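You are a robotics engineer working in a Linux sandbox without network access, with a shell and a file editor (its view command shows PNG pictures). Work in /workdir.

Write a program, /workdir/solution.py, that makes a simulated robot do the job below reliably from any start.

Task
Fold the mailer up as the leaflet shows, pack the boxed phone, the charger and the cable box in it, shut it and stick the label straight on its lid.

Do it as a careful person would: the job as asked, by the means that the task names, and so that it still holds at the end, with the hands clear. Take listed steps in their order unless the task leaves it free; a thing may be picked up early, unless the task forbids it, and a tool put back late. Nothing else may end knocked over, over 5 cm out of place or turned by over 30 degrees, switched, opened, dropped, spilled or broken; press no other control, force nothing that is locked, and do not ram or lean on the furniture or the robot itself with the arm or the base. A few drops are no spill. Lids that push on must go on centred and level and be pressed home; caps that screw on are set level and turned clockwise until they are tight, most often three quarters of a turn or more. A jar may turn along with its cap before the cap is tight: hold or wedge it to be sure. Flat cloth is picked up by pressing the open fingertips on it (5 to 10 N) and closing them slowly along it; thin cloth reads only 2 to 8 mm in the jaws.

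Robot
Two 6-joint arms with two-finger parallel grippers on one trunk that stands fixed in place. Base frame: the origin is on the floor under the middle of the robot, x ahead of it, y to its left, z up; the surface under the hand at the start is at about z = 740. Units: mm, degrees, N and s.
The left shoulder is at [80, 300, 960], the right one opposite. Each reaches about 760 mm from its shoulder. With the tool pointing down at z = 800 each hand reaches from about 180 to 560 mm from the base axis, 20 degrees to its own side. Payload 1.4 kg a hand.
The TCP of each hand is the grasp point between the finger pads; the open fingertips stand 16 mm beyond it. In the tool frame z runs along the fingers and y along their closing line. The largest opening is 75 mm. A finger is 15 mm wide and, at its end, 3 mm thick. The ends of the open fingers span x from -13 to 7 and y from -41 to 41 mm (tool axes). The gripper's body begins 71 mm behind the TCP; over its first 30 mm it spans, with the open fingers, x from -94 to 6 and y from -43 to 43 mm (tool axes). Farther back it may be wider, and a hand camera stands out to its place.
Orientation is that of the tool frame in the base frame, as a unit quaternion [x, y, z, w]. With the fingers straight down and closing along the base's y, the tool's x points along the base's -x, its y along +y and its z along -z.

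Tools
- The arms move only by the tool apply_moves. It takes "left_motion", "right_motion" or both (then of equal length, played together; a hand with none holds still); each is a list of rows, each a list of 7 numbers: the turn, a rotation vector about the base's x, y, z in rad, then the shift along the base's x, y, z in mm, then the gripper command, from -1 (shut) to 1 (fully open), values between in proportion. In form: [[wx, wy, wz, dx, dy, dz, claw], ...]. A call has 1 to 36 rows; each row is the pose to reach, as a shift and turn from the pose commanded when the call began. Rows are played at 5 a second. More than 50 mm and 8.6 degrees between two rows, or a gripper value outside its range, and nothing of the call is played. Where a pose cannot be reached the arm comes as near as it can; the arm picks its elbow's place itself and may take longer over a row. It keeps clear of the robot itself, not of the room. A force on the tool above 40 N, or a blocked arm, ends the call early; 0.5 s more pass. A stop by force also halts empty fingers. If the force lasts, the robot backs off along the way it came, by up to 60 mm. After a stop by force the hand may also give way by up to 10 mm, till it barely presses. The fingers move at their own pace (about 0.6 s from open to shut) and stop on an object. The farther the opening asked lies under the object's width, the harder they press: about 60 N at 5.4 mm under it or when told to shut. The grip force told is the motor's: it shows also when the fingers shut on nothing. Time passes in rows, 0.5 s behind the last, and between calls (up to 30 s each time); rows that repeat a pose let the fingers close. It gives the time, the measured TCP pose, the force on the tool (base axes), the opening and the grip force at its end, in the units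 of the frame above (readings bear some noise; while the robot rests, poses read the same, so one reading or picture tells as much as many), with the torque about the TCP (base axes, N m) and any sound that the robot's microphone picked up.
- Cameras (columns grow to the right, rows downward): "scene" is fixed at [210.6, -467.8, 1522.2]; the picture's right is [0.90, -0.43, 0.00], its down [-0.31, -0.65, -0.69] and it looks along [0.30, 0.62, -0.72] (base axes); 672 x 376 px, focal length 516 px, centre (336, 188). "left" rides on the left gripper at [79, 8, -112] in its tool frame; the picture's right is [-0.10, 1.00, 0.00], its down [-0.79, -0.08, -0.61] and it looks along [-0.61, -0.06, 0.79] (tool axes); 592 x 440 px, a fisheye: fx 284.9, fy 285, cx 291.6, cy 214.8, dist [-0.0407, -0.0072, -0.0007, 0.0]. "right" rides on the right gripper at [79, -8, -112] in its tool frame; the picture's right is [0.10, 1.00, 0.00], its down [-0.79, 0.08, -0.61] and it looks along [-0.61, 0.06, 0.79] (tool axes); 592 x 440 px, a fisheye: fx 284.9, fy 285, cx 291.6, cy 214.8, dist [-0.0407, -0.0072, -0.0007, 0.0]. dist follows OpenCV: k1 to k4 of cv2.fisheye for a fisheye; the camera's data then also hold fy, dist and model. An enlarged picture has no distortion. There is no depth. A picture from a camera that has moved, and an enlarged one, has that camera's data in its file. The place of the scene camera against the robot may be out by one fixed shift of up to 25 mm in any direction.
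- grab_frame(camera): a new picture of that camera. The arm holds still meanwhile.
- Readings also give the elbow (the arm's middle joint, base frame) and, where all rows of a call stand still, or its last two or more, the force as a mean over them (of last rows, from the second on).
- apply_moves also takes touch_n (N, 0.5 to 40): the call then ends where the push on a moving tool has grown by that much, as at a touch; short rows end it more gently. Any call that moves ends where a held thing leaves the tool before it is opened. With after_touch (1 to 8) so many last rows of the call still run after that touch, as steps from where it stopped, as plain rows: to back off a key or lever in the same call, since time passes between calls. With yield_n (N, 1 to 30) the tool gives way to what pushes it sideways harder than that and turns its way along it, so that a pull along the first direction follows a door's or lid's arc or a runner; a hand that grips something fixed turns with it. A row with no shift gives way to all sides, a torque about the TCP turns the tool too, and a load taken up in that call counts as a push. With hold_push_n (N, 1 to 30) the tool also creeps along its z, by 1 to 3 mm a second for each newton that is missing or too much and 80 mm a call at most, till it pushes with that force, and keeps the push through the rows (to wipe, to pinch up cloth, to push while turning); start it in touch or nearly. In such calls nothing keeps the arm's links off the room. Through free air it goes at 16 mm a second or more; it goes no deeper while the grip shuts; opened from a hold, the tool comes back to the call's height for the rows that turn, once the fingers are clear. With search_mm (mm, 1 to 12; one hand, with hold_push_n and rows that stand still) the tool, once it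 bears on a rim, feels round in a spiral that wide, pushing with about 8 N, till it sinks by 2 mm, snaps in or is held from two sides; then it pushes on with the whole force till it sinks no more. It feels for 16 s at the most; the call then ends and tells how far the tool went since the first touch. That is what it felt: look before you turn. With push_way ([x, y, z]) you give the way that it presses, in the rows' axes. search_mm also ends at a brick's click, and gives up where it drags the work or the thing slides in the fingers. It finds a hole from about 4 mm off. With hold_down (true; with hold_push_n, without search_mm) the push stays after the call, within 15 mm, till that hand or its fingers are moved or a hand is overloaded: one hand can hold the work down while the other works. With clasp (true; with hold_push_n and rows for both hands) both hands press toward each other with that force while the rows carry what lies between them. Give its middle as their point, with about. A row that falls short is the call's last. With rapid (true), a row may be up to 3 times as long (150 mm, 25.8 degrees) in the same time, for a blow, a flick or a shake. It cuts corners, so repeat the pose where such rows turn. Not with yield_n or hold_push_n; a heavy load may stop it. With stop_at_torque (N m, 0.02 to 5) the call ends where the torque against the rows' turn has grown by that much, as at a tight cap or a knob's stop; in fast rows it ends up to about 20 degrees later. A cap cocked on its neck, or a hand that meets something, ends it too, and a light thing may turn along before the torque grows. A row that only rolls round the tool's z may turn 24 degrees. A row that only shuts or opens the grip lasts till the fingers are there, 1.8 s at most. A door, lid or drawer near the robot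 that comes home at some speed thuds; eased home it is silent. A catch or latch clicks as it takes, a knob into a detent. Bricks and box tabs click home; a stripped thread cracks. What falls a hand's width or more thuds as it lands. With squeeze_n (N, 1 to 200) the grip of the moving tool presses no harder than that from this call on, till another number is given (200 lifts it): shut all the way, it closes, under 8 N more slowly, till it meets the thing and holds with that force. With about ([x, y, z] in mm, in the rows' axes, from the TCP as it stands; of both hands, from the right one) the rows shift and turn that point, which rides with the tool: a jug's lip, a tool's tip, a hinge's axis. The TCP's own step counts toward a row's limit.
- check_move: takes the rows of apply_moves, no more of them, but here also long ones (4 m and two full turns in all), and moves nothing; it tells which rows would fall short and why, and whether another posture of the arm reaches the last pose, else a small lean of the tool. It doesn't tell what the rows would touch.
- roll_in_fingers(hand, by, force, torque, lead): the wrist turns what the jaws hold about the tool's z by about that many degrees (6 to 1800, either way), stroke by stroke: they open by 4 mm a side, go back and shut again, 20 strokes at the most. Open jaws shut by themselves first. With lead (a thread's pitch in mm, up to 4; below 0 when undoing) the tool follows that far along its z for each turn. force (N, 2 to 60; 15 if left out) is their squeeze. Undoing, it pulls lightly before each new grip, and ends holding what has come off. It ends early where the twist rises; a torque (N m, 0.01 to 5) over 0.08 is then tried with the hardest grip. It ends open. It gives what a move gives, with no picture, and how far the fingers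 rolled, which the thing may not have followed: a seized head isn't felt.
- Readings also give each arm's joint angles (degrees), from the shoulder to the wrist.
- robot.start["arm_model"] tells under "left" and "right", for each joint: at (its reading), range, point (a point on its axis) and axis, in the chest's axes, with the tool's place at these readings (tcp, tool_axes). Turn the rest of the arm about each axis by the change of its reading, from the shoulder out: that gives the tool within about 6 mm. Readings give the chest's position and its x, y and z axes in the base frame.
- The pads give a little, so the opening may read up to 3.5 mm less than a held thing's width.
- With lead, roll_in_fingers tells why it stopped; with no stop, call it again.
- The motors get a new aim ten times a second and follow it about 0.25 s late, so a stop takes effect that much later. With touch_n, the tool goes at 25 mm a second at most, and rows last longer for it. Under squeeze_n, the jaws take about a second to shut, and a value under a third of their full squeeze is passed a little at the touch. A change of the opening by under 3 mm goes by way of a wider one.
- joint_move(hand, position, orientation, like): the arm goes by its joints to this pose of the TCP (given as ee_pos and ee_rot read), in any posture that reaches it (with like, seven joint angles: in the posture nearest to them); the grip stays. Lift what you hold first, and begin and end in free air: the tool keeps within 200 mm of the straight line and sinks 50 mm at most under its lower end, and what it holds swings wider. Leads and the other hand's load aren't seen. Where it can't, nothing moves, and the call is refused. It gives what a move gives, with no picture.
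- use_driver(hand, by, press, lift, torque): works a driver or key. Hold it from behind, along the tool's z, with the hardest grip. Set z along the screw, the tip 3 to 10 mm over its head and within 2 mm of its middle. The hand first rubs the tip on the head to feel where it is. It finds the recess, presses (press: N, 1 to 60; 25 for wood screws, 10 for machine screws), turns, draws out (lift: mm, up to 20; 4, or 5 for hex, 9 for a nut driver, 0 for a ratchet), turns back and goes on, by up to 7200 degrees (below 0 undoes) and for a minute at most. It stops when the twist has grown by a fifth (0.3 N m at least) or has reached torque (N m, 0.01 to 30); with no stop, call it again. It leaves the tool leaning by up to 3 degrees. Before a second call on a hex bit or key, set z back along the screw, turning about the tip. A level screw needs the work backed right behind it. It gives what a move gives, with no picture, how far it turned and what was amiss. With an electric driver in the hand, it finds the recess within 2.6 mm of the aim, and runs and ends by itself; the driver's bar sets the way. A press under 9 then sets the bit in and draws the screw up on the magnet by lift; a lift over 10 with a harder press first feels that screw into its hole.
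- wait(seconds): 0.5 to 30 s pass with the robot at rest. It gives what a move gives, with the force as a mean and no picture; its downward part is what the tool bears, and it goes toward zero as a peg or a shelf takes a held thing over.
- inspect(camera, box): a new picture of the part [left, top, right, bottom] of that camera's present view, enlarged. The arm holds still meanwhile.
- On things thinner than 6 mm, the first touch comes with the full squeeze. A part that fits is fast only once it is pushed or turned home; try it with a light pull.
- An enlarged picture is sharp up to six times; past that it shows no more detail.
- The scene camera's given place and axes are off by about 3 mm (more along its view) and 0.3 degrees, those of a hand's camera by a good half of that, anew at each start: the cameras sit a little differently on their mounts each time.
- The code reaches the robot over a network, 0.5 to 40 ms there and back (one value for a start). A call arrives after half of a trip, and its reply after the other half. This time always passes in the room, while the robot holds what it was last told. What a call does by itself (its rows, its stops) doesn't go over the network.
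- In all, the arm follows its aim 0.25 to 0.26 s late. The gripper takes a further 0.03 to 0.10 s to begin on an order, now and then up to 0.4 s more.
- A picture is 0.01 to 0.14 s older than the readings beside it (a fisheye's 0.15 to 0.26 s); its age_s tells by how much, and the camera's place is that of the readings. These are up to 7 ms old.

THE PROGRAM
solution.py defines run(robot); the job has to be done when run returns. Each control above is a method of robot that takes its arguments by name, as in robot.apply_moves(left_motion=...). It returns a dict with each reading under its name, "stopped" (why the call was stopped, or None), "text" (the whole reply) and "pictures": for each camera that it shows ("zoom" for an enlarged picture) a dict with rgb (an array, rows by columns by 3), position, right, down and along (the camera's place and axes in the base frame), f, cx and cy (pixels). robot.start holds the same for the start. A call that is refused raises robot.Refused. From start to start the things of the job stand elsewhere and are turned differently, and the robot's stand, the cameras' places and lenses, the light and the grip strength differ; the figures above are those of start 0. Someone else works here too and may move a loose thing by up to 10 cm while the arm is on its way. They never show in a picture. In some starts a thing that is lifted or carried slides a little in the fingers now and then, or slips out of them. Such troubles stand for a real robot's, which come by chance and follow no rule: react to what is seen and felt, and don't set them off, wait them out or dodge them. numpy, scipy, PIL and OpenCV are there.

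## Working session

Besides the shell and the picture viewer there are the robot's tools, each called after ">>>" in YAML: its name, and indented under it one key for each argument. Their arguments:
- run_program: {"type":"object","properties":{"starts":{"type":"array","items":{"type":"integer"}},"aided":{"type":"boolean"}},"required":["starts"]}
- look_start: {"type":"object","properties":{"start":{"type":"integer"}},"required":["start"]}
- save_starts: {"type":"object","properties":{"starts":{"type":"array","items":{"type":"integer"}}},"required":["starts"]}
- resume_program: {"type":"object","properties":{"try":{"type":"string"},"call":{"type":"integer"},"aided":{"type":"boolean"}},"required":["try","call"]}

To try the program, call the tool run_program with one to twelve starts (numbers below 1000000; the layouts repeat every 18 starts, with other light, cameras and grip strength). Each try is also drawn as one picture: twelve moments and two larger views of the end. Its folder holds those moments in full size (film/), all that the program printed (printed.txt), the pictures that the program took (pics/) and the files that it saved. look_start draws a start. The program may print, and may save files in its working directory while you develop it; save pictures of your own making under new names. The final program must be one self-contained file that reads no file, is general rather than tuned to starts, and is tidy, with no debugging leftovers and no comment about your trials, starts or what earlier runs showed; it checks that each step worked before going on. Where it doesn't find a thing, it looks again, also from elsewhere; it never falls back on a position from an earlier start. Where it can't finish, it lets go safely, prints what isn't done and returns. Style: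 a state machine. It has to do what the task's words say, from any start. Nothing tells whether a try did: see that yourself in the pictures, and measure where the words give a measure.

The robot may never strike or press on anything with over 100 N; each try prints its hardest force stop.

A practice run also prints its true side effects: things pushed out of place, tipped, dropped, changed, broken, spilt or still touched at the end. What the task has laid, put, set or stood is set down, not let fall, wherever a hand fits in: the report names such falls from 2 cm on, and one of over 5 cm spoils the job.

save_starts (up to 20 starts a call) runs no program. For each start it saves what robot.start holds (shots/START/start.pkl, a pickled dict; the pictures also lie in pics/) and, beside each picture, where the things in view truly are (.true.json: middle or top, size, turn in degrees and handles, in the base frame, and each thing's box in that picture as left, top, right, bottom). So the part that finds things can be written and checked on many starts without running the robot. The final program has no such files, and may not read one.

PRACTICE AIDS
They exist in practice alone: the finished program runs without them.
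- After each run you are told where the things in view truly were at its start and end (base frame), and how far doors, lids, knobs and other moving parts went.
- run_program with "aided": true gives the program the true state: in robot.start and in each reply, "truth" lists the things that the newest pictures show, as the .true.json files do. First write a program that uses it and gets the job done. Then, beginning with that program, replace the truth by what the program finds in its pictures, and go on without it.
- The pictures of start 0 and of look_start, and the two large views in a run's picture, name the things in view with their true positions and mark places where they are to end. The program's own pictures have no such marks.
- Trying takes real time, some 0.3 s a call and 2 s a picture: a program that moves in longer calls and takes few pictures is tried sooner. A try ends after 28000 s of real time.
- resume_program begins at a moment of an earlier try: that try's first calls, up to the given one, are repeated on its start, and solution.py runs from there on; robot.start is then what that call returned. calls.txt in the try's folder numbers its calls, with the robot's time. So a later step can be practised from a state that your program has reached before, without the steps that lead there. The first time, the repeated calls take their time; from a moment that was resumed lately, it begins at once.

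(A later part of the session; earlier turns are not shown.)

```bash
cd /workdir && cat src/g_fold.py | tail -c +28950; cat src/i_shut.py; cat lg.sh; cat tlk.py; cat tb.py
```

```text
at_way(self, end):
        """A way to press on a side whose tabs have only just caught, with the end of the fingers across its inner edge."""
        s = SIGN[end]

        def build(flip, v, inward, forward):
            M = self.world.mailer
            T = on_toe(apply(M, (s * 84.5, v, 62)), axes(-leaning(-s * M[:3, 0], inward, -M[:3, 1], forward), flip * M[:3, 1]))
            down = Stop(T, 0, -28 * UP, touch=[name + end for name in ("outer", "top", "inner", "front ear", "back ear")])
            return ((inward - 12) / 6) ** 2 + (forward / 20) ** 2 + (v / 25) ** 2, [shifted(down, 45), down]
        return self.best_way(build, [(-35, 10), (5, 22), (-10, 20)], HANDS, None, 30)

    def seat(self, way):
        rig, (above, down) = self.rig, way.build()
        rig.heard = ""
        self.land(way.hand, down, settle=True)
        self.pause(1)
        rig.go(way.hand, [shifted(down, 0), above], 80)
        return "click" in rig.heard

# ---------------------------------------------------------------- shutting

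class Closer(Folder):
    """The handgrips that fold the lid's wings and flap and shut the mailer."""

    def clamp_plan(self, bend=None):
        """What holds the open lid by its flap. With bend, it goes on to fold the flap so far, the lid leaning back."""
        world = self.world

        def build(flip, u, lean):
            def stop(lid, flap, grip=0):
                shape = {"lid": lid, "flap": flap}
                frames = world.frames(**shape)
                T = frames["flap"] @ tip_at(vec(u, 246, 0), axes((np.tan(np.radians(lean)), -1, 0), flip * UP))
                (crease, axis), moment = hinge_line(frames, "flap"), crease_moment("flap", 0, flap)
                force, arm = frames["lid"][:3, :3] @ vec(0, -6, -moment / 100), crease - apply(T, TIP)
                return Stop(T, grip, force, shape, ("lid", "flap"), axis * moment + cross(arm - axis * (arm @ axis), force))
            shut = stop(-12, 102 - world.angles["back"])
            round_it = Stop(shut.T, 70, touch=shut.touch)
            stops = [shifted(round_it, 55), round_it, shut]
            if bend:
                loose = stop(-15, crease_rest(bend) + 4)
                loose = Stop(loose.T, 30, shape=loose.shape, touch=loose.touch)
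                stops += [stop(*step) for step in ((-20, 40), (-25, 62), (-25, 84), (-25, bend))] + [loose, shifted(loose, 60)]
            return (u / 40) ** 2 + (lean / 30) ** 2, stops
        return build, [(-45, 45), (-42, 42)]

    def bend(self, way, seconds):
        rig, hand = self.rig, way.hand
        *stops, loose, clear = way.build()[3:]
        rig.make_room(hand, stops)
        rig.go(hand, stops, 60)
        self.pause(seconds)
        rig.go(hand, [shifted(stops[-2], 0), shifted(loose, 0, 0), loose, clear], 90)
        rig.busy.discard(hand)
        self.holding = None
        for name, angle in loose.shape.items():
            self.world.expect(name, angle, 8)

    def wing_plan(self, end):
        s = SIGN[end]
        return self.push_plan("wing" + end, "wing" + end, ((134.8 * s, 170), (134.8 * s, 198)), 143, 16)

    # Tucking in: the angle of the lid from the table behind, the flap's, and the hand's lean toward the front.
    TUCK = [(90, 70, 0), (107, 78, 0), (122, 90, 0), (133, 106, 5), (143, 119, 19), (152, 121, 28), (160, 116, 30)]

    def tuck_plan(self):
        """What shuts the lid: one fingertip draws it down by the flap till the other comes to lie on it; the two bend
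        the flap between them and guide it in behind the front wall, and the second presses the lid home."""
        world = self.world

        def build(flip, u, high, low):
            M, wall, stops = world.mailer, world.angles["back"], []

            def orientation(lid, lean):
                aside = np.interp(lid, (95, 135), (high, low))
                return turn(M[:3, 0] * lean) @ axes(-leaning(M[:3, 0], aside, UP, 0), flip * M[:3, 1])

            def stop(lid, flap, lean):
                shape = {"back": max(wall, 88), "lid": lid - max(wall, 88), "flap": flap} if stops else {}
                frames, R = world.frames(**shape), orientation(lid, lean)
                p, normal = apply(frames["flap"], (u, 259, -HALF_CARD)), frames["lid"][:3, 2]
                grip = (apply(frames["lid"], (u, 200, -HALF_CARD)) - p) @ normal / (flip * R[:, 1] @ normal) if lid > 120 else 44
                press = np.interp(lid, (60, 120), (1, 3)) * -UP + np.interp(lid, (115, 145), (0, 3.5)) * M[:3, 1]
                return Stop(on_toe(p, R, -flip * grip / 2), grip, press, shape, ("lid", "flap", "front"))

            def on_lid(lid, flap, v, force):
                shape = {"back": 90, "lid": lid - 90, "flap": flap}
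                T = on_toe(apply(world.frames(**shape)["lid"], (u, v, -HALF_CARD)), orientation(lid, 0), flip * 30)
                return Stop(T, 60, -force * UP, shape, ("lid", "flap", "front"))
            for step in [(wall + world.angles["lid"], world.angles["flap"], 0)] + self.TUCK:
                stops.append(stop(*step))
            stops += [on_lid(165, 100, 198, 3), on_lid(172, 95, 202, 4), on_lid(181, 90, 205, 8)]
            return (u / 30) ** 2 + (high / 40) ** 2 + (low / 15) ** 2, [shifted(stops[0], 45), shifted(stops[0], 10)] + stops + [shifted(stops[-1], 70)]
        return build, [(-30, 30), (-45, 45), (-35, 35)]

    def backstop_way(self, work):
        """A way to stand shut fingers on the table behind the mailer, in line with the push of a way of work."""
        M = self.world.mailer
        line, shape = apply(inverse(M), apply(work.stops[-5].T, TIP))[0], work.stops[0].shape

        def build(flip, u, aside, behind, roll):
            M = self.world.mailer
            R = axes(-leaning(M[:3, 0], aside, M[:3, 1], behind), flip * polar(roll))
            down = Stop(on_toe(apply(M, (line + u, 61, -HALF_CARD)), R), 0, -self.HOLD_FORCE * UP, shape, ("back", "base"))
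            low = apply(inverse(M) @ down.T, GRIPPER_AT[:16])
            cost = shortfall((low[TIPS:, 1] - 0.06 * low[TIPS:, 2]).min() - low[:TIPS, 1].min(), -2, 2)
            down.T[:3, 3] += M[:3, 1] * (55 - low[:TIPS, 1].min())
            behind_it = shifted(down, 17 * M[:3, 1] + 8 * UP)
            return cost + (u / 12) ** 2, [shifted(behind_it, 70), behind_it, down]
        return self.best_way(build, [(-20, 20), (-58, 58), (0, 35), (-90, 90)], [OTHER[work.hand]],
                             lambda way: self.crowding(work, way), 120)

    def back_up(self, way):
        above, behind, down = way.build()
        self.rig.travel(way.hand, [above, behind, down])
        self.rig.go(way.hand, [behind], 90)
        self.land(way.hand, down)
        self.grasped(way.hand)

    def draw_lid(self, way):
        """Draw the lid forward and keep it there, which leaves room behind the mailer."""
        above, ready, *stops = way.build()[:5]
        self.rig.go(way.hand, [ready, shifted(stops[0], 0)] + stops[1:], 60)
        for name, angle in stops[-1].shape.items():
            self.world.expect(name, angle, 8)
        self.rig.busy.add(way.hand)

    def tuck(self, way):
        rig, hand = self.rig, way.hand
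        *stops, clear = way.build()[5:]
        self.steer(hand, stops[:-3], 8)
        rig.go(hand, stops[-3:], 40)
        self.pause(6)
        rig.go(hand, [shifted(stops[-1], 0), shifted(stops[-1], 15 * UP)], 20)
        rig.go(hand, [clear], 90)
        rig.busy.discard(hand)
        for name, angle in clear.shape.items():
            self.world.expect(name, angle, 4)
#!/bin/bash
# lg.sh RUN FROM TO [keys regex] : compact log
python - "$@" <<'P'
import sys,re,glob
f=glob.glob(f'/workdir/runs/{sys.argv[1]}*/log.txt')[0]; a,b=int(sys.argv[2]),int(sys.argv[3]); keys=sys.argv[4] if len(sys.argv)>4 else '.'; n=0
for l in open(f):
    t=l.split()
    if t[0].isdigit(): n=int(t[0])
    if not a<=n<=b or re.search('fly<|land<hold|release<|settle<',l): continue
    if t[0].isdigit():
        head,tail=l.split(' | '); 
        parts=re.split(r' (?=[LR]\[)',head)
        keep=[p for p in parts[1:] if not re.search(r'felt\[[^\]]* -(1[4-9]|2\d)\]|o2\.\d/(5|6)\d',p)] or parts[1:]
        if len(parts)>2 and t[2].startswith(('braced<roll','roll')): keep=[p for p in parts[1:] if not re.search(r'o[12]\.\d/(5|6)\d',p)] or keep
        ang,m=tail.rsplit('m[',1)
        l=' '.join([t[0],t[2].split('<')[0],*[re.sub(r' F\d+','',re.sub(r'-?\d+\.\d*',lambda x:str(round(float(x[0]))),p)) for p in keep],*[x for x in ang.split() if re.match(keys,x)],re.sub(r'[\[\],]+',' ',m).strip()])
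    print(l.strip()[:200])
P
import re,sys,glob
for f in sorted(glob.glob('runs/0[6-9]*/log.txt')):
    if len(sys.argv)>1 and not re.search(sys.argv[1],f): continue
    cur=None
    for l in open(f):
        t=l.split()
        if 'click' in l and cur is not None: cur.append('CLICK')
        if not t[0].isdigit(): continue
        a=dict(re.findall(r'(\w+)=(-?\d+)',l))
        inroll=re.search(r'roll|lock',t[2])
        if inroll and cur is None: cur=[f.split('/')[1],t[0]]; mx={}; b0=a.get('back'); seen=False
        if cur is not None and not inroll and not t[2].startswith('take'):
            print(*cur); cur=None
        if cur is None: continue
        e=max('LR',key=lambda e:int(a.get('outer'+e,0))*(int(a.get('top'+e,0))>0)-200*(int(a.get('inner'+e,0))>90 and not mx.get(e)))
        for k in 'LR':
            if 0<int(a.get('inner'+k,0))<60 and int(a.get('outer'+k,0))>30: mx[k]=1
        if t[2].startswith('lock'):
            if not seen: cur.append(f"B{b0}->{a.get('back')} F{a.get('front')} be{a.get('be'+e)} maxtop{mx.get('t'+e)} |"); seen=True
            m=re.search(r'felt\[[^\]]* (-[12]\d)\] F\d+ o(\d+\.\d)/(\d+)',' '.join(p for p in re.split(r' (?=[LR]\[)',l.split(' | ')[0]) if p.startswith(e+'[')))
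            if m: cur.append(f"S{m[3]}F{m[1][1:]}:{a.get('top'+e)}")
        else: mx['t'+e]=max(mx.get('t'+e,0),int(a.get('top'+e,0)))
    if cur: print(*cur)
import re,sys,glob
key=sys.argv[2]
for f in sorted(glob.glob('runs/*/log.txt')):
    if not re.search(sys.argv[1],f): continue
    out=[];last=None;grp=None;vals=[]
    for l in open(f):
        t=l.split()
        if t[0]=='=====' : 
            if t[1]!='look': out.append('|'+t[1][:6])
            continue
        if not t[0].isdigit(): continue
        if t[2].startswith('lock'): break
        a=dict(re.findall(r'(\w+)=(-?\d+)',l))
        if key in a:
            v=int(a[key])
            if len(vals)>=2 and (v-vals[-1])*(vals[-1]-vals[-2])>0 and not out[-1].startswith('|'): vals[-1]=v; out[-1]=str(v)
            elif not vals or abs(v-vals[-1])>1: vals.append(v); out.append(str(v))
    s=' '.join(out); print(f.split('/')[1], s[s.find('|crimp' if key=='back' else '|raise_f'[:7]):][:200])
```

```bash
cd /workdir && for s in 11 16; do echo == $s; tail -8 runs/091_start$s/out.txt | cut -c1-200; done; for s in 5 0 17; do echo == $s; tail -22 runs/091_start$s/out.txt | cut -c1-220; done
```

```text
== 11
  File "/workdir/core.py", line 2691, in step
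    self.unsure = self.unsure or self.loose_hinges()
                                 ~~~~~~~~~~~~~~~~~^^
  File "/workdir/core.py", line 2696, in loose_hinges
    names = ["lid", "flap"] * (45 < angles["back"] + angles["lid"] < 165) + ["front"] * (angles["front"] > 45 and not self.done & set(SIGN))
            ~~~~~~~~~~~~~~~~^~~~~~~~~~~~~~~~~~~~~~~~~~~~~~~~~~~~~~~~~~~~~
TypeError: can't multiply sequence by non-int of type 'numpy.bool'

== 16
  File "/workdir/core.py", line 2691, in step
    self.unsure = self.unsure or self.loose_hinges()
                                 ~~~~~~~~~~~~~~~~~^^
  File "/workdir/core.py", line 2696, in loose_hinges
    names = ["lid", "flap"] * (45 < angles["back"] + angles["lid"] < 165) + ["front"] * (angles["front"] > 45 and not self.done & set(SIGN))
            ~~~~~~~~~~~~~~~~^~~~~~~~~~~~~~~~~~~~~~~~~~~~~~~~~~~~~~~~~~~~~
TypeError: can't multiply sequence by non-int of type 'numpy.bool'

== 5
he measured one

During handling of the above exception, another exception occurred:

Traceback (most recent call last):
  File "/workdir/dbg.py", line 257, in drive
    job.run()
    ~~~~~~~^^
  File "/workdir/core.py", line 2678, in run
    self.step(*state)
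    ~~~~~~~~~^^^^^^^^
  File "/workdir/dbg.py", line 244, in stepped
    rig.log('=====',*s); n=r.n; step(*s)
                                ~~~~^^^^
  File "/workdir/core.py", line 2691, in step
    self.unsure = self.unsure or self.loose_hinges()
                                 ~~~~~~~~~~~~~~~~~^^
  File "/workdir/core.py", line 2696, in loose_hinges
    names = ["lid", "flap"] * (45 < angles["back"] + angles["lid"] < 165) + ["front"] * (angles["front"] > 45 and not self.done & set(SIGN))
            ~~~~~~~~~~~~~~~~^~~~~~~~~~~~~~~~~~~~~~~~~~~~~~~~~~~~~~~~~~~~~
TypeError: can't multiply sequence by non-int of type 'numpy.bool'

== 0
raise_back: back=66 flap=26 m-76,269,54 d[1 3 2]   CK115 t237 c34
  slide -76,269,54 for [-95 362  71] -> -96,358,67 #126 d[0 4 3] 
lift_front: front=14 back=64 flap=26 m-95,357,67 d[0 3 4]   CK156 t322 c40
crimp_back: front=14 beL=-10 beR=-10 back=83 lid=-15 flap=6 m-95,360,66 d[1 1 3]   CK178 t382 c45
raise_front: front=83 beL=-10 beR=-10 back=83 lid=-15 flap=7 m-97,365,67 d[0 3 4]   CK213 t448 c50
STOPPED 286 stopped in row 2 (left hand): the held thing left the tool; the commanded pose is now the measured one
make_side L: front=87 beR=-10 back=84 lid=-16 flap=7 m-97,368,72 d[0 2 3]   CK303 t621 c80
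  slide -97,368,72 for [-87 355 105] -> -87,358,98 #314 d[1 3 3] 
make_side R: front=88 back=85 lid=-16 flap=7 m-87,356,96 d[1 3 4]   CK417 t864 c135
pack phone: front=88 back=86 lid=-16 flap=7 m-87,356,96 d[1 3 3]  box[-2,3,12]-90 CK440 t901 c138
pack phone: front=88 back=86 lid=-16 flap=7 m-87,356,96 d[1 3 3]  box[-2,3,12]-90 CK443 t907 c138
pack charger: front=88 back=86 lid=-16 flap=7 m-87,356,96 d[1 3 4]  box[-2,3,12]-90 cha[-48,9,35]90 CK467 t941 c141
pack charger: front=88 back=86 lid=-16 flap=7 m-87,356,96 d[1 3 4]  box[-2,3,12]-90 cha[-48,9,35]90 CK470 t948 c141
pack cable box: front=88 back=86 lid=-16 flap=7 m-87,352,91 d[1 3 3]  box[-1,3,12]-90 cha[-47,7,35]90 cab[32,8,31]-90 CK495 t983 c145
pack cable box: front=88 back=86 lid=-16 flap=7 m-87,352,91 d[1 3 3]  box[-1,3,12]-90 cha[-47,7,35]90 cab[32,8,31]-90 CK498 t989 c145
fold_wing L: front=88 wingL=88 back=86 lid=-15 flap=12 m-85,352,89 d[0 3 4]   CK526 t1042 c150
fold_wing R: front=88 wingL=88 back=86 wingR=85 lid=-17 flap=60 m-86,366,90 d[0 3 5]   CK555 t1100 c154
STOPPED 566 stopped in row 4 (left hand): the held thing left the tool; the commanded pose is now the measured one
shut: front=88 wingL=88 back=91 wingR=88 lid=53 flap=58 m-87,360,89 d[0 7 5]   CK584 t1160 c159
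shut: front=88 wingL=88 back=91 wingR=88 lid=54 flap=57 m-88,356,88 d[1 3 5]   CK614 t1216 c163
shut: front=88 wingL=88 back=91 wingR=88 lid=54 flap=57 m-88,348,88 d[1 3 3]   CK646 t1275 c167
shut: front=89 wingL=88 back=91 wingR=88 lid=57 flap=57 m-87,342,88 d[1 3 4]   CK675 t1331 c172
== 17
raise_front: beL=-5 feL=-16 beR=-6 feR=-16 back=74 flap=10 lid=-13 front=89 m-100,377,-5 d[0 6 3] feL:-6!-16  CK195 t382 c35
crimp_back: beL=-10 feL=-16 beR=-6 feR=-16 back=92 flap=10 lid=-15 front=89 m-100,381,-7 d[1 6 2] feL:-6!-16 beR:-12!-6 back:84!92  CK217 t442 c40
STOPPED 290 stopped in row 2 (right hand): the held thing left the tool; the commanded pose is now the measured one
make_side R: innerL=2 beL=-9 feL=-17 back=85 flap=10 lid=-18 front=87 m-99,380,-7 d[1 6 4]   CK311 t639 c69
  slide -99,380,-7 for [-88 371 -33] -> -87,364,-36 #322 d[0 7 4] 
STOPPED 409 stopped in row 2 (left hand): the held thing left the tool; the commanded pose is now the measured one
make_side L: back=85 flap=10 lid=-18 front=87 m-87,365,-35 d[0 7 3]   CK426 t887 c129
pack phone: back=86 flap=10 lid=-18 front=87 m-87,365,-35 d[1 7 3]  box[-2,3,12]90 CK450 t924 c131
pack phone: back=86 flap=10 lid=-18 front=87 m-87,365,-35 d[1 7 3]  box[-2,3,12]90 CK453 t930 c132
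pack charger: back=86 flap=10 lid=-18 front=87 m-87,365,-35 d[0 7 2]  box[-2,3,12]90 cha[-53,5,35]90 CK479 t969 c135
pack charger: back=86 flap=10 lid=-18 front=87 m-87,365,-35 d[0 7 2]  box[-2,3,12]90 cha[-53,5,35]90 CK482 t973 c135
pack cable box: back=86 flap=10 lid=-18 front=87 m-91,368,-38 d[1 7 2]  box[-2,3,12]90 cha[-53,4,35]90 cab[25,0,31]-90 CK505 t1009 c139
pack cable box: back=86 flap=10 lid=-18 front=87 m-91,368,-38 d[1 7 2]  box[-2,3,12]90 cha[-53,4,35]90 cab[25,0,31]-90 CK508 t1014 c139
fold_wing L: wingL=88 back=86 flap=16 lid=-16 front=87 m-90,369,-40 d[1 7 3]   CK536 t1063 c143
fold_wing R: wingR=90 wingL=88 back=86 flap=61 lid=-17 front=87 m-90,384,-38 d[1 7 3] flap:67!61  CK565 t1119 c147
STOPPED 576 stopped in row 4 (right hand): the held thing left the tool; the commanded pose is now the measured one
STOPPED 579 stopped in row 2 (right hand): the held thing left the tool; the commanded pose is now the measured one
STOPPED 584 stopped in row 3 (right hand): the held thing left the tool; the commanded pose is now the measured one
shut: wingR=90 wingL=88 back=91 flap=59 lid=52 front=87 m-91,377,-38 d[1 7 3]   CK597 t1183 c151
shut: wingR=90 wingL=88 back=91 flap=59 lid=53 front=87 m-90,364,-39 d[1 6 3]   CK628 t1241 c157
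shut: wingR=90 wingL=88 back=91 flap=58 lid=53 front=88 m-90,359,-39 d[1 6 2]   CK658 t1298 c162
shut: wingR=90 wingL=88 back=91 flap=58 lid=53 front=88 m-89,351,-40 d[0 7 2]   CK689 t1358 c167
```

```bash
cd /workdir && cp -r src old/src_1400 && ./lg.sh 091_start0 556 584 'back|lid|flap|front|wing' | cut -c1-200; echo; ./lg.sh 091_start5 564 620 'back|lid|flap|front|wing' | cut -c1-200
```

```text
track 558  120/144 d[0 4 5]
559 draw_lid L[-1 20 166] e[-2 2 -1] felt[0 0 -2] o44/0 flap=71 lid=22 wingL=88 wingR=85 back=87 front=88 366  90 -86  0
561 back_up L[-1 20 166] e[-2 2 -1] felt[0 0 -2] o44/0 R[0 78 11] e[-4 0 3] felt[0 1 0] back=87 flap=72 lid=22 wingL=88 wingR=85 366  90 -86  0
562 land L[-1 20 165] e[-2 2 -1] felt[0 0 -2] o44/0 R[6 63 0] e[2 2 -6] felt[0 0 0] back=88 flap=73 lid=21 wingL=88 wingR=85 366  90 -86  0
563 land L[-1 20 165] e[-2 2 -1] felt[0 0 -2] o44/0 back=88 flap=73 lid=21 wingL=88 wingR=85 366  90 -86  0
564 steer L[1 -8 140] e[0 -1 0] felt[0 1 -3] o38/0 flap=84 back=89 lid=35 wingL=88 wingR=85 366  90 -86  0
565 steer L[-1 -14 118 ] e[0 0 1] felt[0 2 -3] o42/7 flap=101 back=89 lid=42 wingL=88 wingR=87 front=88 366  90 -86  0
568 steer L[-2 -20 98] e[1 -1 -4] felt[0 3 0] o38/2 flap=116 back=89 lid=56 front=88 wingL=88 wingR=88 367  90 -86  0
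568 steer L[-2 -20 98] e[1 -1 -4] felt[0 3 0] o38/2 flap=116 back=89 lid=56 front=88 wingL=88 wingR=88 367  90 -86  0
569 steer L[-2 -19 98] e[1 0 -4] felt[0 2 1] o35/2 flap=119 back=89 lid=56 front=88 wingL=88 wingR=88 367  90 -86  0
570 steer L[-2 -22 88] e[1 2 -1] felt[0 2 1] o35/2 flap=122 back=89 lid=62 front=88 wingL=88 wingR=88 367  90 -86  0
571 steer L[-2 -21 78] e[1 6 2] felt[0 1 1] o42/2 flap=122 back=89 lid=66 front=88 wingL=88 wingR=88 367  90 -86  0
572 steer L[-2 -18 80] e[2 9 3] felt[0 -1 0] o36/9 flap=133 back=91 lid=63 front=88 wingL=88 wingR=88 367  90 -86  0
573 steer L[-1 -19 78] e[2 8 2 ] felt[0 -3 1] o39/3 flap=129 back=91 lid=63 front=88 wingL=88 wingR=88 367  90 -86  0
574 steer L[0 -20 78 ] e[3 7 2] felt[0 -4 1] o39/3 flap=129 back=91 lid=63 front=88 wingL=88 wingR=88 367  90 -86  0
575 tuck L[1 -40 60] e[4 21 1] felt[1 -3 -6] o60/1 back=91 lid=85 flap=45 front=88 wingL=89 wingR=89 365  89 -86  0
577 tuck L[2 -52 72] e[4 8 -2] felt[0 -1 2] o60/0 back=91 flap=57 lid=79 front=88 wingL=89 wingR=89 362  89 -86  0
578 tuck L[-4 -59 125] e[1 2 -4] felt[0 0 3] o60/0 flap=57 back=91 lid=53 front=88 wingL=88 wingR=88 362  89 -86  0
580 withdraw R[62 67 38 ] e[2 0 -9] felt[1 -1 2] flap=58 back=91 wingR=88 lid=53 front=88 wingL=88 360  89 -87  0
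===== look
track 583  142/168 d[0 7 5]
===== shut

track 566  122/160 d[0 4 -6]
567 draw_lid R[3 18 164] e[1 0 -3] felt[0 0 -2] o44/0 flap=76 lid=25 wingR=88 wingL=87 back=86 front=86 370  5 -85  0
569 back_up L[-20 78 12] e[1 0 5] felt[1 0 -1] R[3 18 164] e[1 0 -3] felt[0 0 -1] o44/0 flap=76 back=86 lid=25 wingR=88 wingL=87 370  5 -85  0
570 land L[-23 61 2] e[-2 0 -4] felt[0 0 -1] R[4 17 164 ] e[1 -1 -4] felt[0 0 -1] o44/0 flap=78 back=86 lid=24 wingR=88 wingL=87 front=86 368  4 -84  0
571 land R[4 17 164] e[1 -1 -4] felt[0 0 -1] o44/0 flap=78 back=86 lid=24 wingR=88 wingL=87 368  4 -84  0
572 steer R[3 -7 141] e[1 1 0] felt[0 1 -3] o38/0 flap=88 back=86 lid=37 wingR=88 wingL=87 368  4 -84  0
573 steer R[4 -17 118] e[0 -3 0] felt[0 3 -4] o40/2 flap=100 back=87 lid=49 wingR=88 wingL=88 front=86 368  4 -84  0
576 steer R[2 -20 99] e[-3 -1 -3] felt[0 4 -1] o35/2 flap=109 back=87 lid=62 front=86 wingR=88 wingL=88 373  6 -84  0
576 steer R[2 -20 99] e[-3 -1 -3] felt[0 4 -1] o35/2 flap=109 back=87 lid=62 front=86 wingR=88 wingL=88 373  6 -84  0
577 steer R[2 -20 98] e[-2 -1 -4] felt[0 3 0] o35/2 flap=110 back=87 lid=62 front=86 wingR=88 wingL=88 373  6 -84  0
578 steer R[3 -19 99] e[-2 0 -3] felt[1 3 1] o35/2 flap=110 back=87 lid=62 front=86 wingR=88 wingL=88 373  6 -84  0
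579 steer R[3 -19 99] e[-2 0 -3] felt[1 3 2] o35/2 flap=110 back=87 lid=62 front=86 wingR=88 wingL=88 373  6 -84  0
580 steer R[9 -23 84] e[4 0 -4] felt[0 2 2] o35/3 flap=112 back=87 lid=71 front=86 wingR=88 wingL=88 374  2 -82  0
581 steer R[9 -23 85] e[4 1 -4] felt[0 1 3] o35/2 flap=112 back=87 lid=71 front=86 wingR=88 wingL=88 374  2 -82  0
582 steer R[9 -23 85] e[4 1 -4] felt[0 1 4] o35/1 flap=112 back=87 lid=71 front=86 wingR=88 wingL=88 374  2 -82  0
583 steer R[8 -23 88] e[3 1 -1] felt[0 1 3] o35/2 flap=112 back=87 lid=70 front=86 wingR=88 wingL=88 374  2 -81  0
584 steer R[7 -23 82] e[2 4 6 ] felt[-1 1 2] o38/2 flap=113 back=87 lid=71 front=86 wingR=88 wingL=88 374  2 -82  0
585 steer R[6 -23 81] e[1 4 5] felt[-1 1 0] o38/2 flap=114 back=87 lid=72 front=86 wingR=88 wingL=88 374  2 -81  0
586 steer R[6 -23 79] e[1 4 2] felt[-1 0 0] o39/3 flap=113 back=87 lid=73 front=86 wingR=88 wingL=88 374  2 -81  0
587 steer R[6 -24 78] e[0 3 2] felt[-1 0 -1] o39/2 flap=113 back=87 lid=73 front=86 wingR=88 wingL=88 374  2 -81  0
588 tuck R[2 -47 57] e[-3 14 -2] felt[-1 -2 -7] o60/0 back=88 flap=84 front=86 lid=95 wingL=89 370  1 -82  0
590 tuck R[6 -61 64] e[2 0 -11] felt[-1 0 5] o60/0 back=88 front=86 flap=84 lid=95 wingL=89 370  0 -82  0
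591 tuck R[11 -59 120] e[1 2 -9] felt[-1 0 4] o60/0 back=88 wingL=89 lid=95 front=86 flap=84 370  0 -82  0
593 withdraw L[-80 70 38] e[-2 0 -6] felt[0 0 2] wingL=89 lid=95 back=88 front=86 flap=84 368  0 -81  0
===== look
track 596  339/420 d[-1 3 -4]
===== stick_label
613 stick_label R[384 -98 74] e[-1 1 0] felt[1 1 -1] o32/0 wingL=89 back=88 lid=95 flap=84 front=86 368  0 -81  0
618 stick_label R[387 -91 85] e[0 0 0] felt[2 1 -2] wingL=89 back=88 lid=95 flap=84 front=86 368  0 -81  0
619 let_go L[-80 80 44] e[0 0 0] felt[0 0 0] wingL=89 back=88 lid=95 flap=84 front=86 368  0 -81  0
620 withdraw L[-130 91 75] e[-2 1 -3] felt[1 0 0] wingL=89 back=88 lid=95 flap=84 368  0 -81  0
```

```bash
cd /workdir && cat src/j_label.py; for s in 11 16; do grep -v '^  File\|^    ' runs/091_start$s/out.txt | cut -c1-200 | head -20; done
```

```text
# ---------------------------------------------------------------- the label

LABEL = HALF_SIZE["label"]
LABEL_PLACE = 20.0                                  # its middle on the lid, along u


class Labeller(Hands):
    """The handgrips that take the label from its feeder and stick it on."""

    DEPTH = 13.0                                            # of the grip on the label's end

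    def __init__(self, rig):
        super().__init__(rig)
        self.grip = None                                    # the tool's pose in the label's frame, as planned

    def on_label(self, L, flip, slant, bend, shift=(0, 0, 0), grip=0, touch=()):
        """The stop that pinches the near end of a label at L, bent up by an angle, with the fingers slanted across it."""
        B = L[:3, :3] @ turn((-bend, 0, 0))
        tip = vec(-8 * np.sin(np.radians(slant)), self.DEPTH - LABEL[1], 0) + shift
        return Stop(tip_at(apply(L, tip), B @ axes(polar(90 - slant), flip * UP)), grip, touch=touch)

    def place(self, end=1):
        """Where the label is to lie, its near end toward the front (end 1) or the back."""
        lid = apply(inverse(self.world.mailer), apply(self.world.frames()["lid"], (0, 172, -HALF_CARD)))
        return self.world.mailer @ pose(vec(LABEL_PLACE, 1, lid[2]), yaw_turn(90 - 90 * end))

    def laying_way(self, hand, flip, slant):
        def build(end, bend):
            P, sine = self.place(end), np.sin(np.radians(bend))
            first = vec(0, 71 * (1 - np.cos(np.radians(bend + 5))), 71 * sine + 6)
            steps = [first + 25 * UP, first, first * (0, 0.35, 0.55), vec(0, 0.5, 4 + 6 * sine)]
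            stops = [self.on_label(P, flip, slant, bend, shift, touch=("lid", "flap")) for shift in steps]
            return ((bend - 15) / 14) ** 2, stops + [shifted(stops[-1], 50, 20)]
        return self.best_way(build, [(8, 55)], [hand], count=8)

    def scooping(self, L, flip, slant, bend):
        """The stops in which the nearer finger of a steep hand lifts the label's free end by its edge, till that stands
        between the fingers, and these shut."""
        along, across = turn((-bend, 0, 0)).T[1:]
        crease = vec(0, 21 - self.DEPTH, 0)
        lifting = [(crease + turn((-angle, 0, 0)) @ (0, -radius, 0) + 7 * along, grip)
                   for angle, radius, grip in ((-8, 27, 75), (8, 17.5, 75), (25, 17.5, 75), (40, 18, 66), (52, 18, 57), (max(62, bend - 20), 18, 48))]
        shutting = [(crease - (21 - self.DEPTH) * along, grip) for grip in range(40, -1, -8)]
        stops = [self.on_label(L, flip, slant, bend, near + across * grip / 2, grip, ("label", "feeder")) for near, grip in lifting + shutting]
        return [shifted(stops[0], L[:3, :3] @ (0, 12, 40))] + stops

    def taking_way(self, hands=HANDS):
        """A way to peel the label off its feeder, with a grip that also serves to lay it on the lid."""
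        laying = {}

        def build(flip, slant, bend):
            L, slant = self.rig.boxes["label"][0], 15 * round(slant / 15)
            shut, *peeled = [self.on_label(L, flip, slant, max(bend, least), (0, ahead * max(bend / 40, 1), up), touch=("label", "feeder"))
                             for least, ahead, up in ((0, 0, 0), (35, 8, 20), (45, 24, 55), (40, 22, 85))]
            stops = self.scooping(L, flip, slant, bend) if bend > 50 else [shifted(shut, 45, 32), shifted(shut, 0, 32), shut]
            peeled[-1].key = flip, slant
            return (slant / (30 if bend > 50 else 60)) ** 2 + ((bend - 20) / 25) ** 2, stops + peeled

        def beside(way):
            key = way.hand, *way.stops[-1].key
            if way.cost < PROHIBITIVE and key not in laying:
                laying[key] = self.laying_way(*key)
            return laying[key].cost if key in laying else PROHIBITIVE
        ways = [self.best_way(build, bounds, hands, beside, 50) for bounds in ([(-80, 80), (0, 50)], [(-50, 50), (58, 98)])]
        way = min(ways, key=lambda way: way.cost + beside(way))
        way.cost += beside(way)
        way.then = laying.get((way.hand, *way.stops[-1].key))
        self.grip = self.on_label(np.eye(4), *way.stops[-1].key, 0).T
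        return way

    def take(self, way):
        rig, hand = self.rig, way.hand
        ready, beside_it, *stops = way.build()
        rig.go(hand, [beside_it], 50)
        rig.settle(hand, 1, 3)
        rig.go(hand, stops[:-3], 15, 4, squeeze_n=200)
        rig.go(hand, stops[-3:], 25)

    def pressing_way(self, P, places, hands, beside=None):
        """A way to press shut fingers on the label at P, at places in its own frame."""
        def build(flip, a, b, roll):
            R = axes(-leaning(P[:3, 0], a, P[:3, 1], b), flip * P[:3, :3] @ polar(roll))
            stops = []
            for place in places:
                down = Stop(on_toe(apply(P, (*place, 0)), R), 0, -6 * UP, touch=("lid", "flap", "wingL", "wingR"))
                stops += [shifted(down, 12 * UP), down, shifted(down, 12 * UP)]
            return (a * a + b * b) / 1600, [shifted(stops[0], 50)] + stops
        return self.best_way(build, [(-45, 45), (-20, 20), (-90, 90)], hands, beside, 40)

    def lay(self, way, press, seen):
        """Lower the label, which has been seen at a pose, onto the lid, far end first. The other hand holds that end
        down while the fingers leave."""
        rig, hand = self.rig, way.hand
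        slip = inverse(self.grip) @ inverse(seen) @ self.world.tool(hand)
        above, *lowering, clear = [Stop(stop.T @ slip, stop.grip) for stop in way.build()]
        rig.go(hand, [above], 60)
        rig.settle(hand, 1.5, 2)
        rig.go(hand, lowering, 20)
        high, over, down, lifted = press.build()
        rig.go(press.hand, [over], 80)
        self.land(press.hand, down)
        rig.follow({hand: [shifted(lowering[-1], 0, 8)]}, 4)
        rig.go(hand, [shifted(lowering[-1], 25, 10)], 10)
        rig.go(hand, [clear], 40)
        rig.busy.discard(hand)
        rig.go(press.hand, [lifted, high], 60)

    def smooth(self, P):
        """Press the label at P on all over, from the end that is stuck already."""
        way = self.pressing_way(P, [(x, y) for y in (31, 10, -10, -31) for x in (-15, 15)], HANDS)
        if way.cost >= PROHIBITIVE:
            raise Trouble("the label cannot be pressed on")
        self.rig.travel(way.hand, way.stops)
        self.rig.go(way.hand, [sunk(stop, stop.press) if stop.press.any() else stop for stop in way.stops[1:]] + [shifted(way.stops[-1], 50)], 50)
survey:  m110,536,123 d[-0 -1 0]   CK21 t20 c3
lift_flap: flap=23 m109,537,124 d[0 -1 0]   CK49 t82 c9
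raise_back: flap=29 back=64 m109,538,124 d[0 -2 1]   CK75 t141 c13
  slide 109,538,124 for [229 431  50] -> 169,425,18 #85 d[0 -0 1] wingL:0!-10
  track 88 FAILED 26/169 d[12 64 -64] wingL:0!-10
  slide 169,425,18 for [269 380  19] -> 157,361,83 #88 d[12 64 -64] wingL:0!-10
lift_front: the mailer is not where or as it should be
as it should be

During handling of the above exception, another exception occurred:

Traceback (most recent call last):
TypeError: can't multiply sequence by non-int of type 'numpy.bool'

survey:  m-100,467,133 d[-0 5 -5]   CK21 t19 c3
  slide -100,467,133 for [-180  487  203] -> -121,456,117 #31 d[-0 4 -5] 
  slide -121,456,117 for [-181  490  202] -> -169,449,225 #42 d[-1 5 -5] 
lift_flap: flap=21 m-170,448,230 d[-0 5 -6]   CK73 t140 c21
raise_back: back=67 flap=23 m-170,448,229 d[-0 6 -6]   CK99 t195 c26
  slide -170,448,229 for [-90 394  73] -> -110,423,110 #109 d[-1 4 -5] 
  slide -110,423,110 for [-91 382  60] -> -100,407,92 #119 d[-1 4 -5] 
lift_front: front=18 back=65 flap=23 m-100,409,92 d[-0 5 -5]   CK152 t309 c33
  slide -100,409,92 for [-90 384  57] -> -100,409,92 #152 d[-0 5 -5] 
crimp_back: the mailer cannot be slid from where it is
rom where it is

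During handling of the above exception, another exception occurred:

Traceback (most recent call last):
TypeError: can't multiply sequence by non-int of type 'numpy.bool'
```

```bash
cd /workdir && grep -n -A22 '^610 ' runs/091_start5/log.txt | cut -c1-260 | head -24; sed -n '613,620p' runs/091_start5/calls.txt | cut -c1-250; ./lg.sh 091_start17 573 592 'back|lid|flap' | cut -c1-150;  ./lg.sh 091_start0 592 608 'back|lid|flap' | cut -c1-150
```

```text
613 1195.1 s apply_moves
614 1196.0 s apply_moves
615 1197.0 s apply_moves
616 1197.9 s apply_moves
617 1198.8 s apply_moves
618 1199.9 s wait
619 1201.2 s apply_moves
620 1202.7 s apply_moves
573 land R[2 21 166 ] e[0 3 -1] felt[0 0 -2] o44/0 back=86 flap=78 lid=22 383  -38 -90  0
574 steer R[1 -8 141] e[-1 0 0] felt[0 1 -3] o38/0 back=88 flap=86 lid=37 383  -38 -90  0
575 steer R[1 -13 120] e[0 1 2] felt[0 2 -3] o43/1 flap=105 back=88 lid=43 384  -38 -90  0
578 steer R[1 -16 98] e[-1 3 -4] felt[0 2 0] o38/6 flap=122 back=88 lid=55 384  -38 -90  0
578 steer R[1 -16 98] e[-1 3 -4] felt[0 2 0] o38/6 flap=122 back=88 lid=55 384  -38 -90  0
581 steer R[1 -12 104] e[0 7 2] felt[0 1 -1] o35/2 flap=128 back=89 lid=49 384  -38 -90  0
581 steer R[1 -12 104] e[0 7 2] felt[0 1 -1] o35/2 flap=128 back=89 lid=49 384  -38 -90  0
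582 steer R[0 -13 105] e[-1 6 2] felt[0 0 -1] o35/1 flap=127 back=89 lid=49 384  -38 -90  0
583 steer R[0 -14 105] e[-2 5 2 ] felt[0 0 -1] o35/2 flap=127 back=89 lid=49 384  -38 -90  0
586 steer R[0 -22 92] e[-2 2 3] felt[0 0 -1] o35/2 flap=128 back=91 lid=56 384  -38 -90  0
586 steer R[0 -22 92] e[-2 2 3] felt[0 0 -1] o35/2 flap=128 back=91 lid=56 384  -38 -90  0
587 steer R[0 -27 80] e[-1 0 3] felt[0 1 -3] o37/2 flap=124 back=91 lid=65 384  -38 -90  0
588 tuck R[-1 -43 64] e[-3 18 4] felt[0 -2 -8] o60/1 back=91 lid=84 flap=51 381  -38 -90  0
590 tuck R[-2 -54 78] e[-3 7 3] felt[0 -1 -1] o60/1 back=91 flap=59 lid=76 378  -38 -91  0
591 tuck R[11 -61 130] e[-1 0 1] felt[0 0 0] o60/0 back=91 flap=59 lid=52 377  -38 -91  0
592 land L[11 9 159] e[2 -5 -7] felt[0 0 0] o45/0 back=91 lid=53 flap=58 358  89 -87  0
593 steer L[10 -10 131] e[3 2 -8] felt[-1 0 1] o38/0 back=91 lid=53 flap=58 358  89 -87  0
594 steer L[11 -9 135] e[4 3 -4] felt[-1 -1 1] o38/0 back=91 lid=53 flap=58 358  89 -87  0
595 steer L[8 -12 136] e[1 0 -3] felt[-1 -1 2] o38/0 back=91 flap=58 lid=53 358  89 -87  0
596 steer L[5 -17 121] e[-1 1 4] felt[0 1 -1] o40/0 back=91 flap=58 lid=56 358  89 -87  0
597 steer L[8 -12 121] e[2 6 4] felt[-1 0 -3] o40/0 back=91 lid=56 flap=58 358  89 -87  0
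598 steer L[8 -12 121] e[2 6 4] felt[-1 0 -3] o40/0 back=91 lid=55 flap=58 358  89 -87  0
599 steer L[8 -14 120 ] e[2 4 3 ] felt[-1 0 -3] o40/0 back=91 lid=56 flap=58 358  89 -87  0
600 steer L[3 -26 100] e[-3 -3 -2 ] felt[0 2 -2] o35/0 back=91 lid=70 flap=58 358  89 -88  0
601 steer L[5 -21 101] e[-1 2 -1] felt[0 1 -2] o35/0 back=91 lid=69 flap=58 358  89 -88  0
602 steer L[5 -28 90] e[-1 0 2] felt[0 3 -4] o35/0 back=91 lid=77 flap=58 358  89 -88  0
603 steer L[5 -29 81] e[0 2 4] felt[0 3 -6] o40/0 back=91 lid=84 flap=55 358  89 -88  0
604 steer L[5 -30 80] e[0 1 4] felt[0 4 -7] o40/0 back=91 lid=84 flap=52 358  89 -88  0
605 tuck L[11 -53 61] e[6 8 2] felt[0 -1 -10] o60/0 back=91 flap=44 lid=85 357  88 -87  0
607 tuck L[11 -60 75] e[5 1 1] felt[-1 0 -1] o60/0 back=91 flap=57 lid=77 357  88 -88  0
608 tuck L[7 -64 130] e[3 -3 0] felt[-1 0 -1] o60/0 flap=57 back=91 lid=54 357  88 -88  0
```

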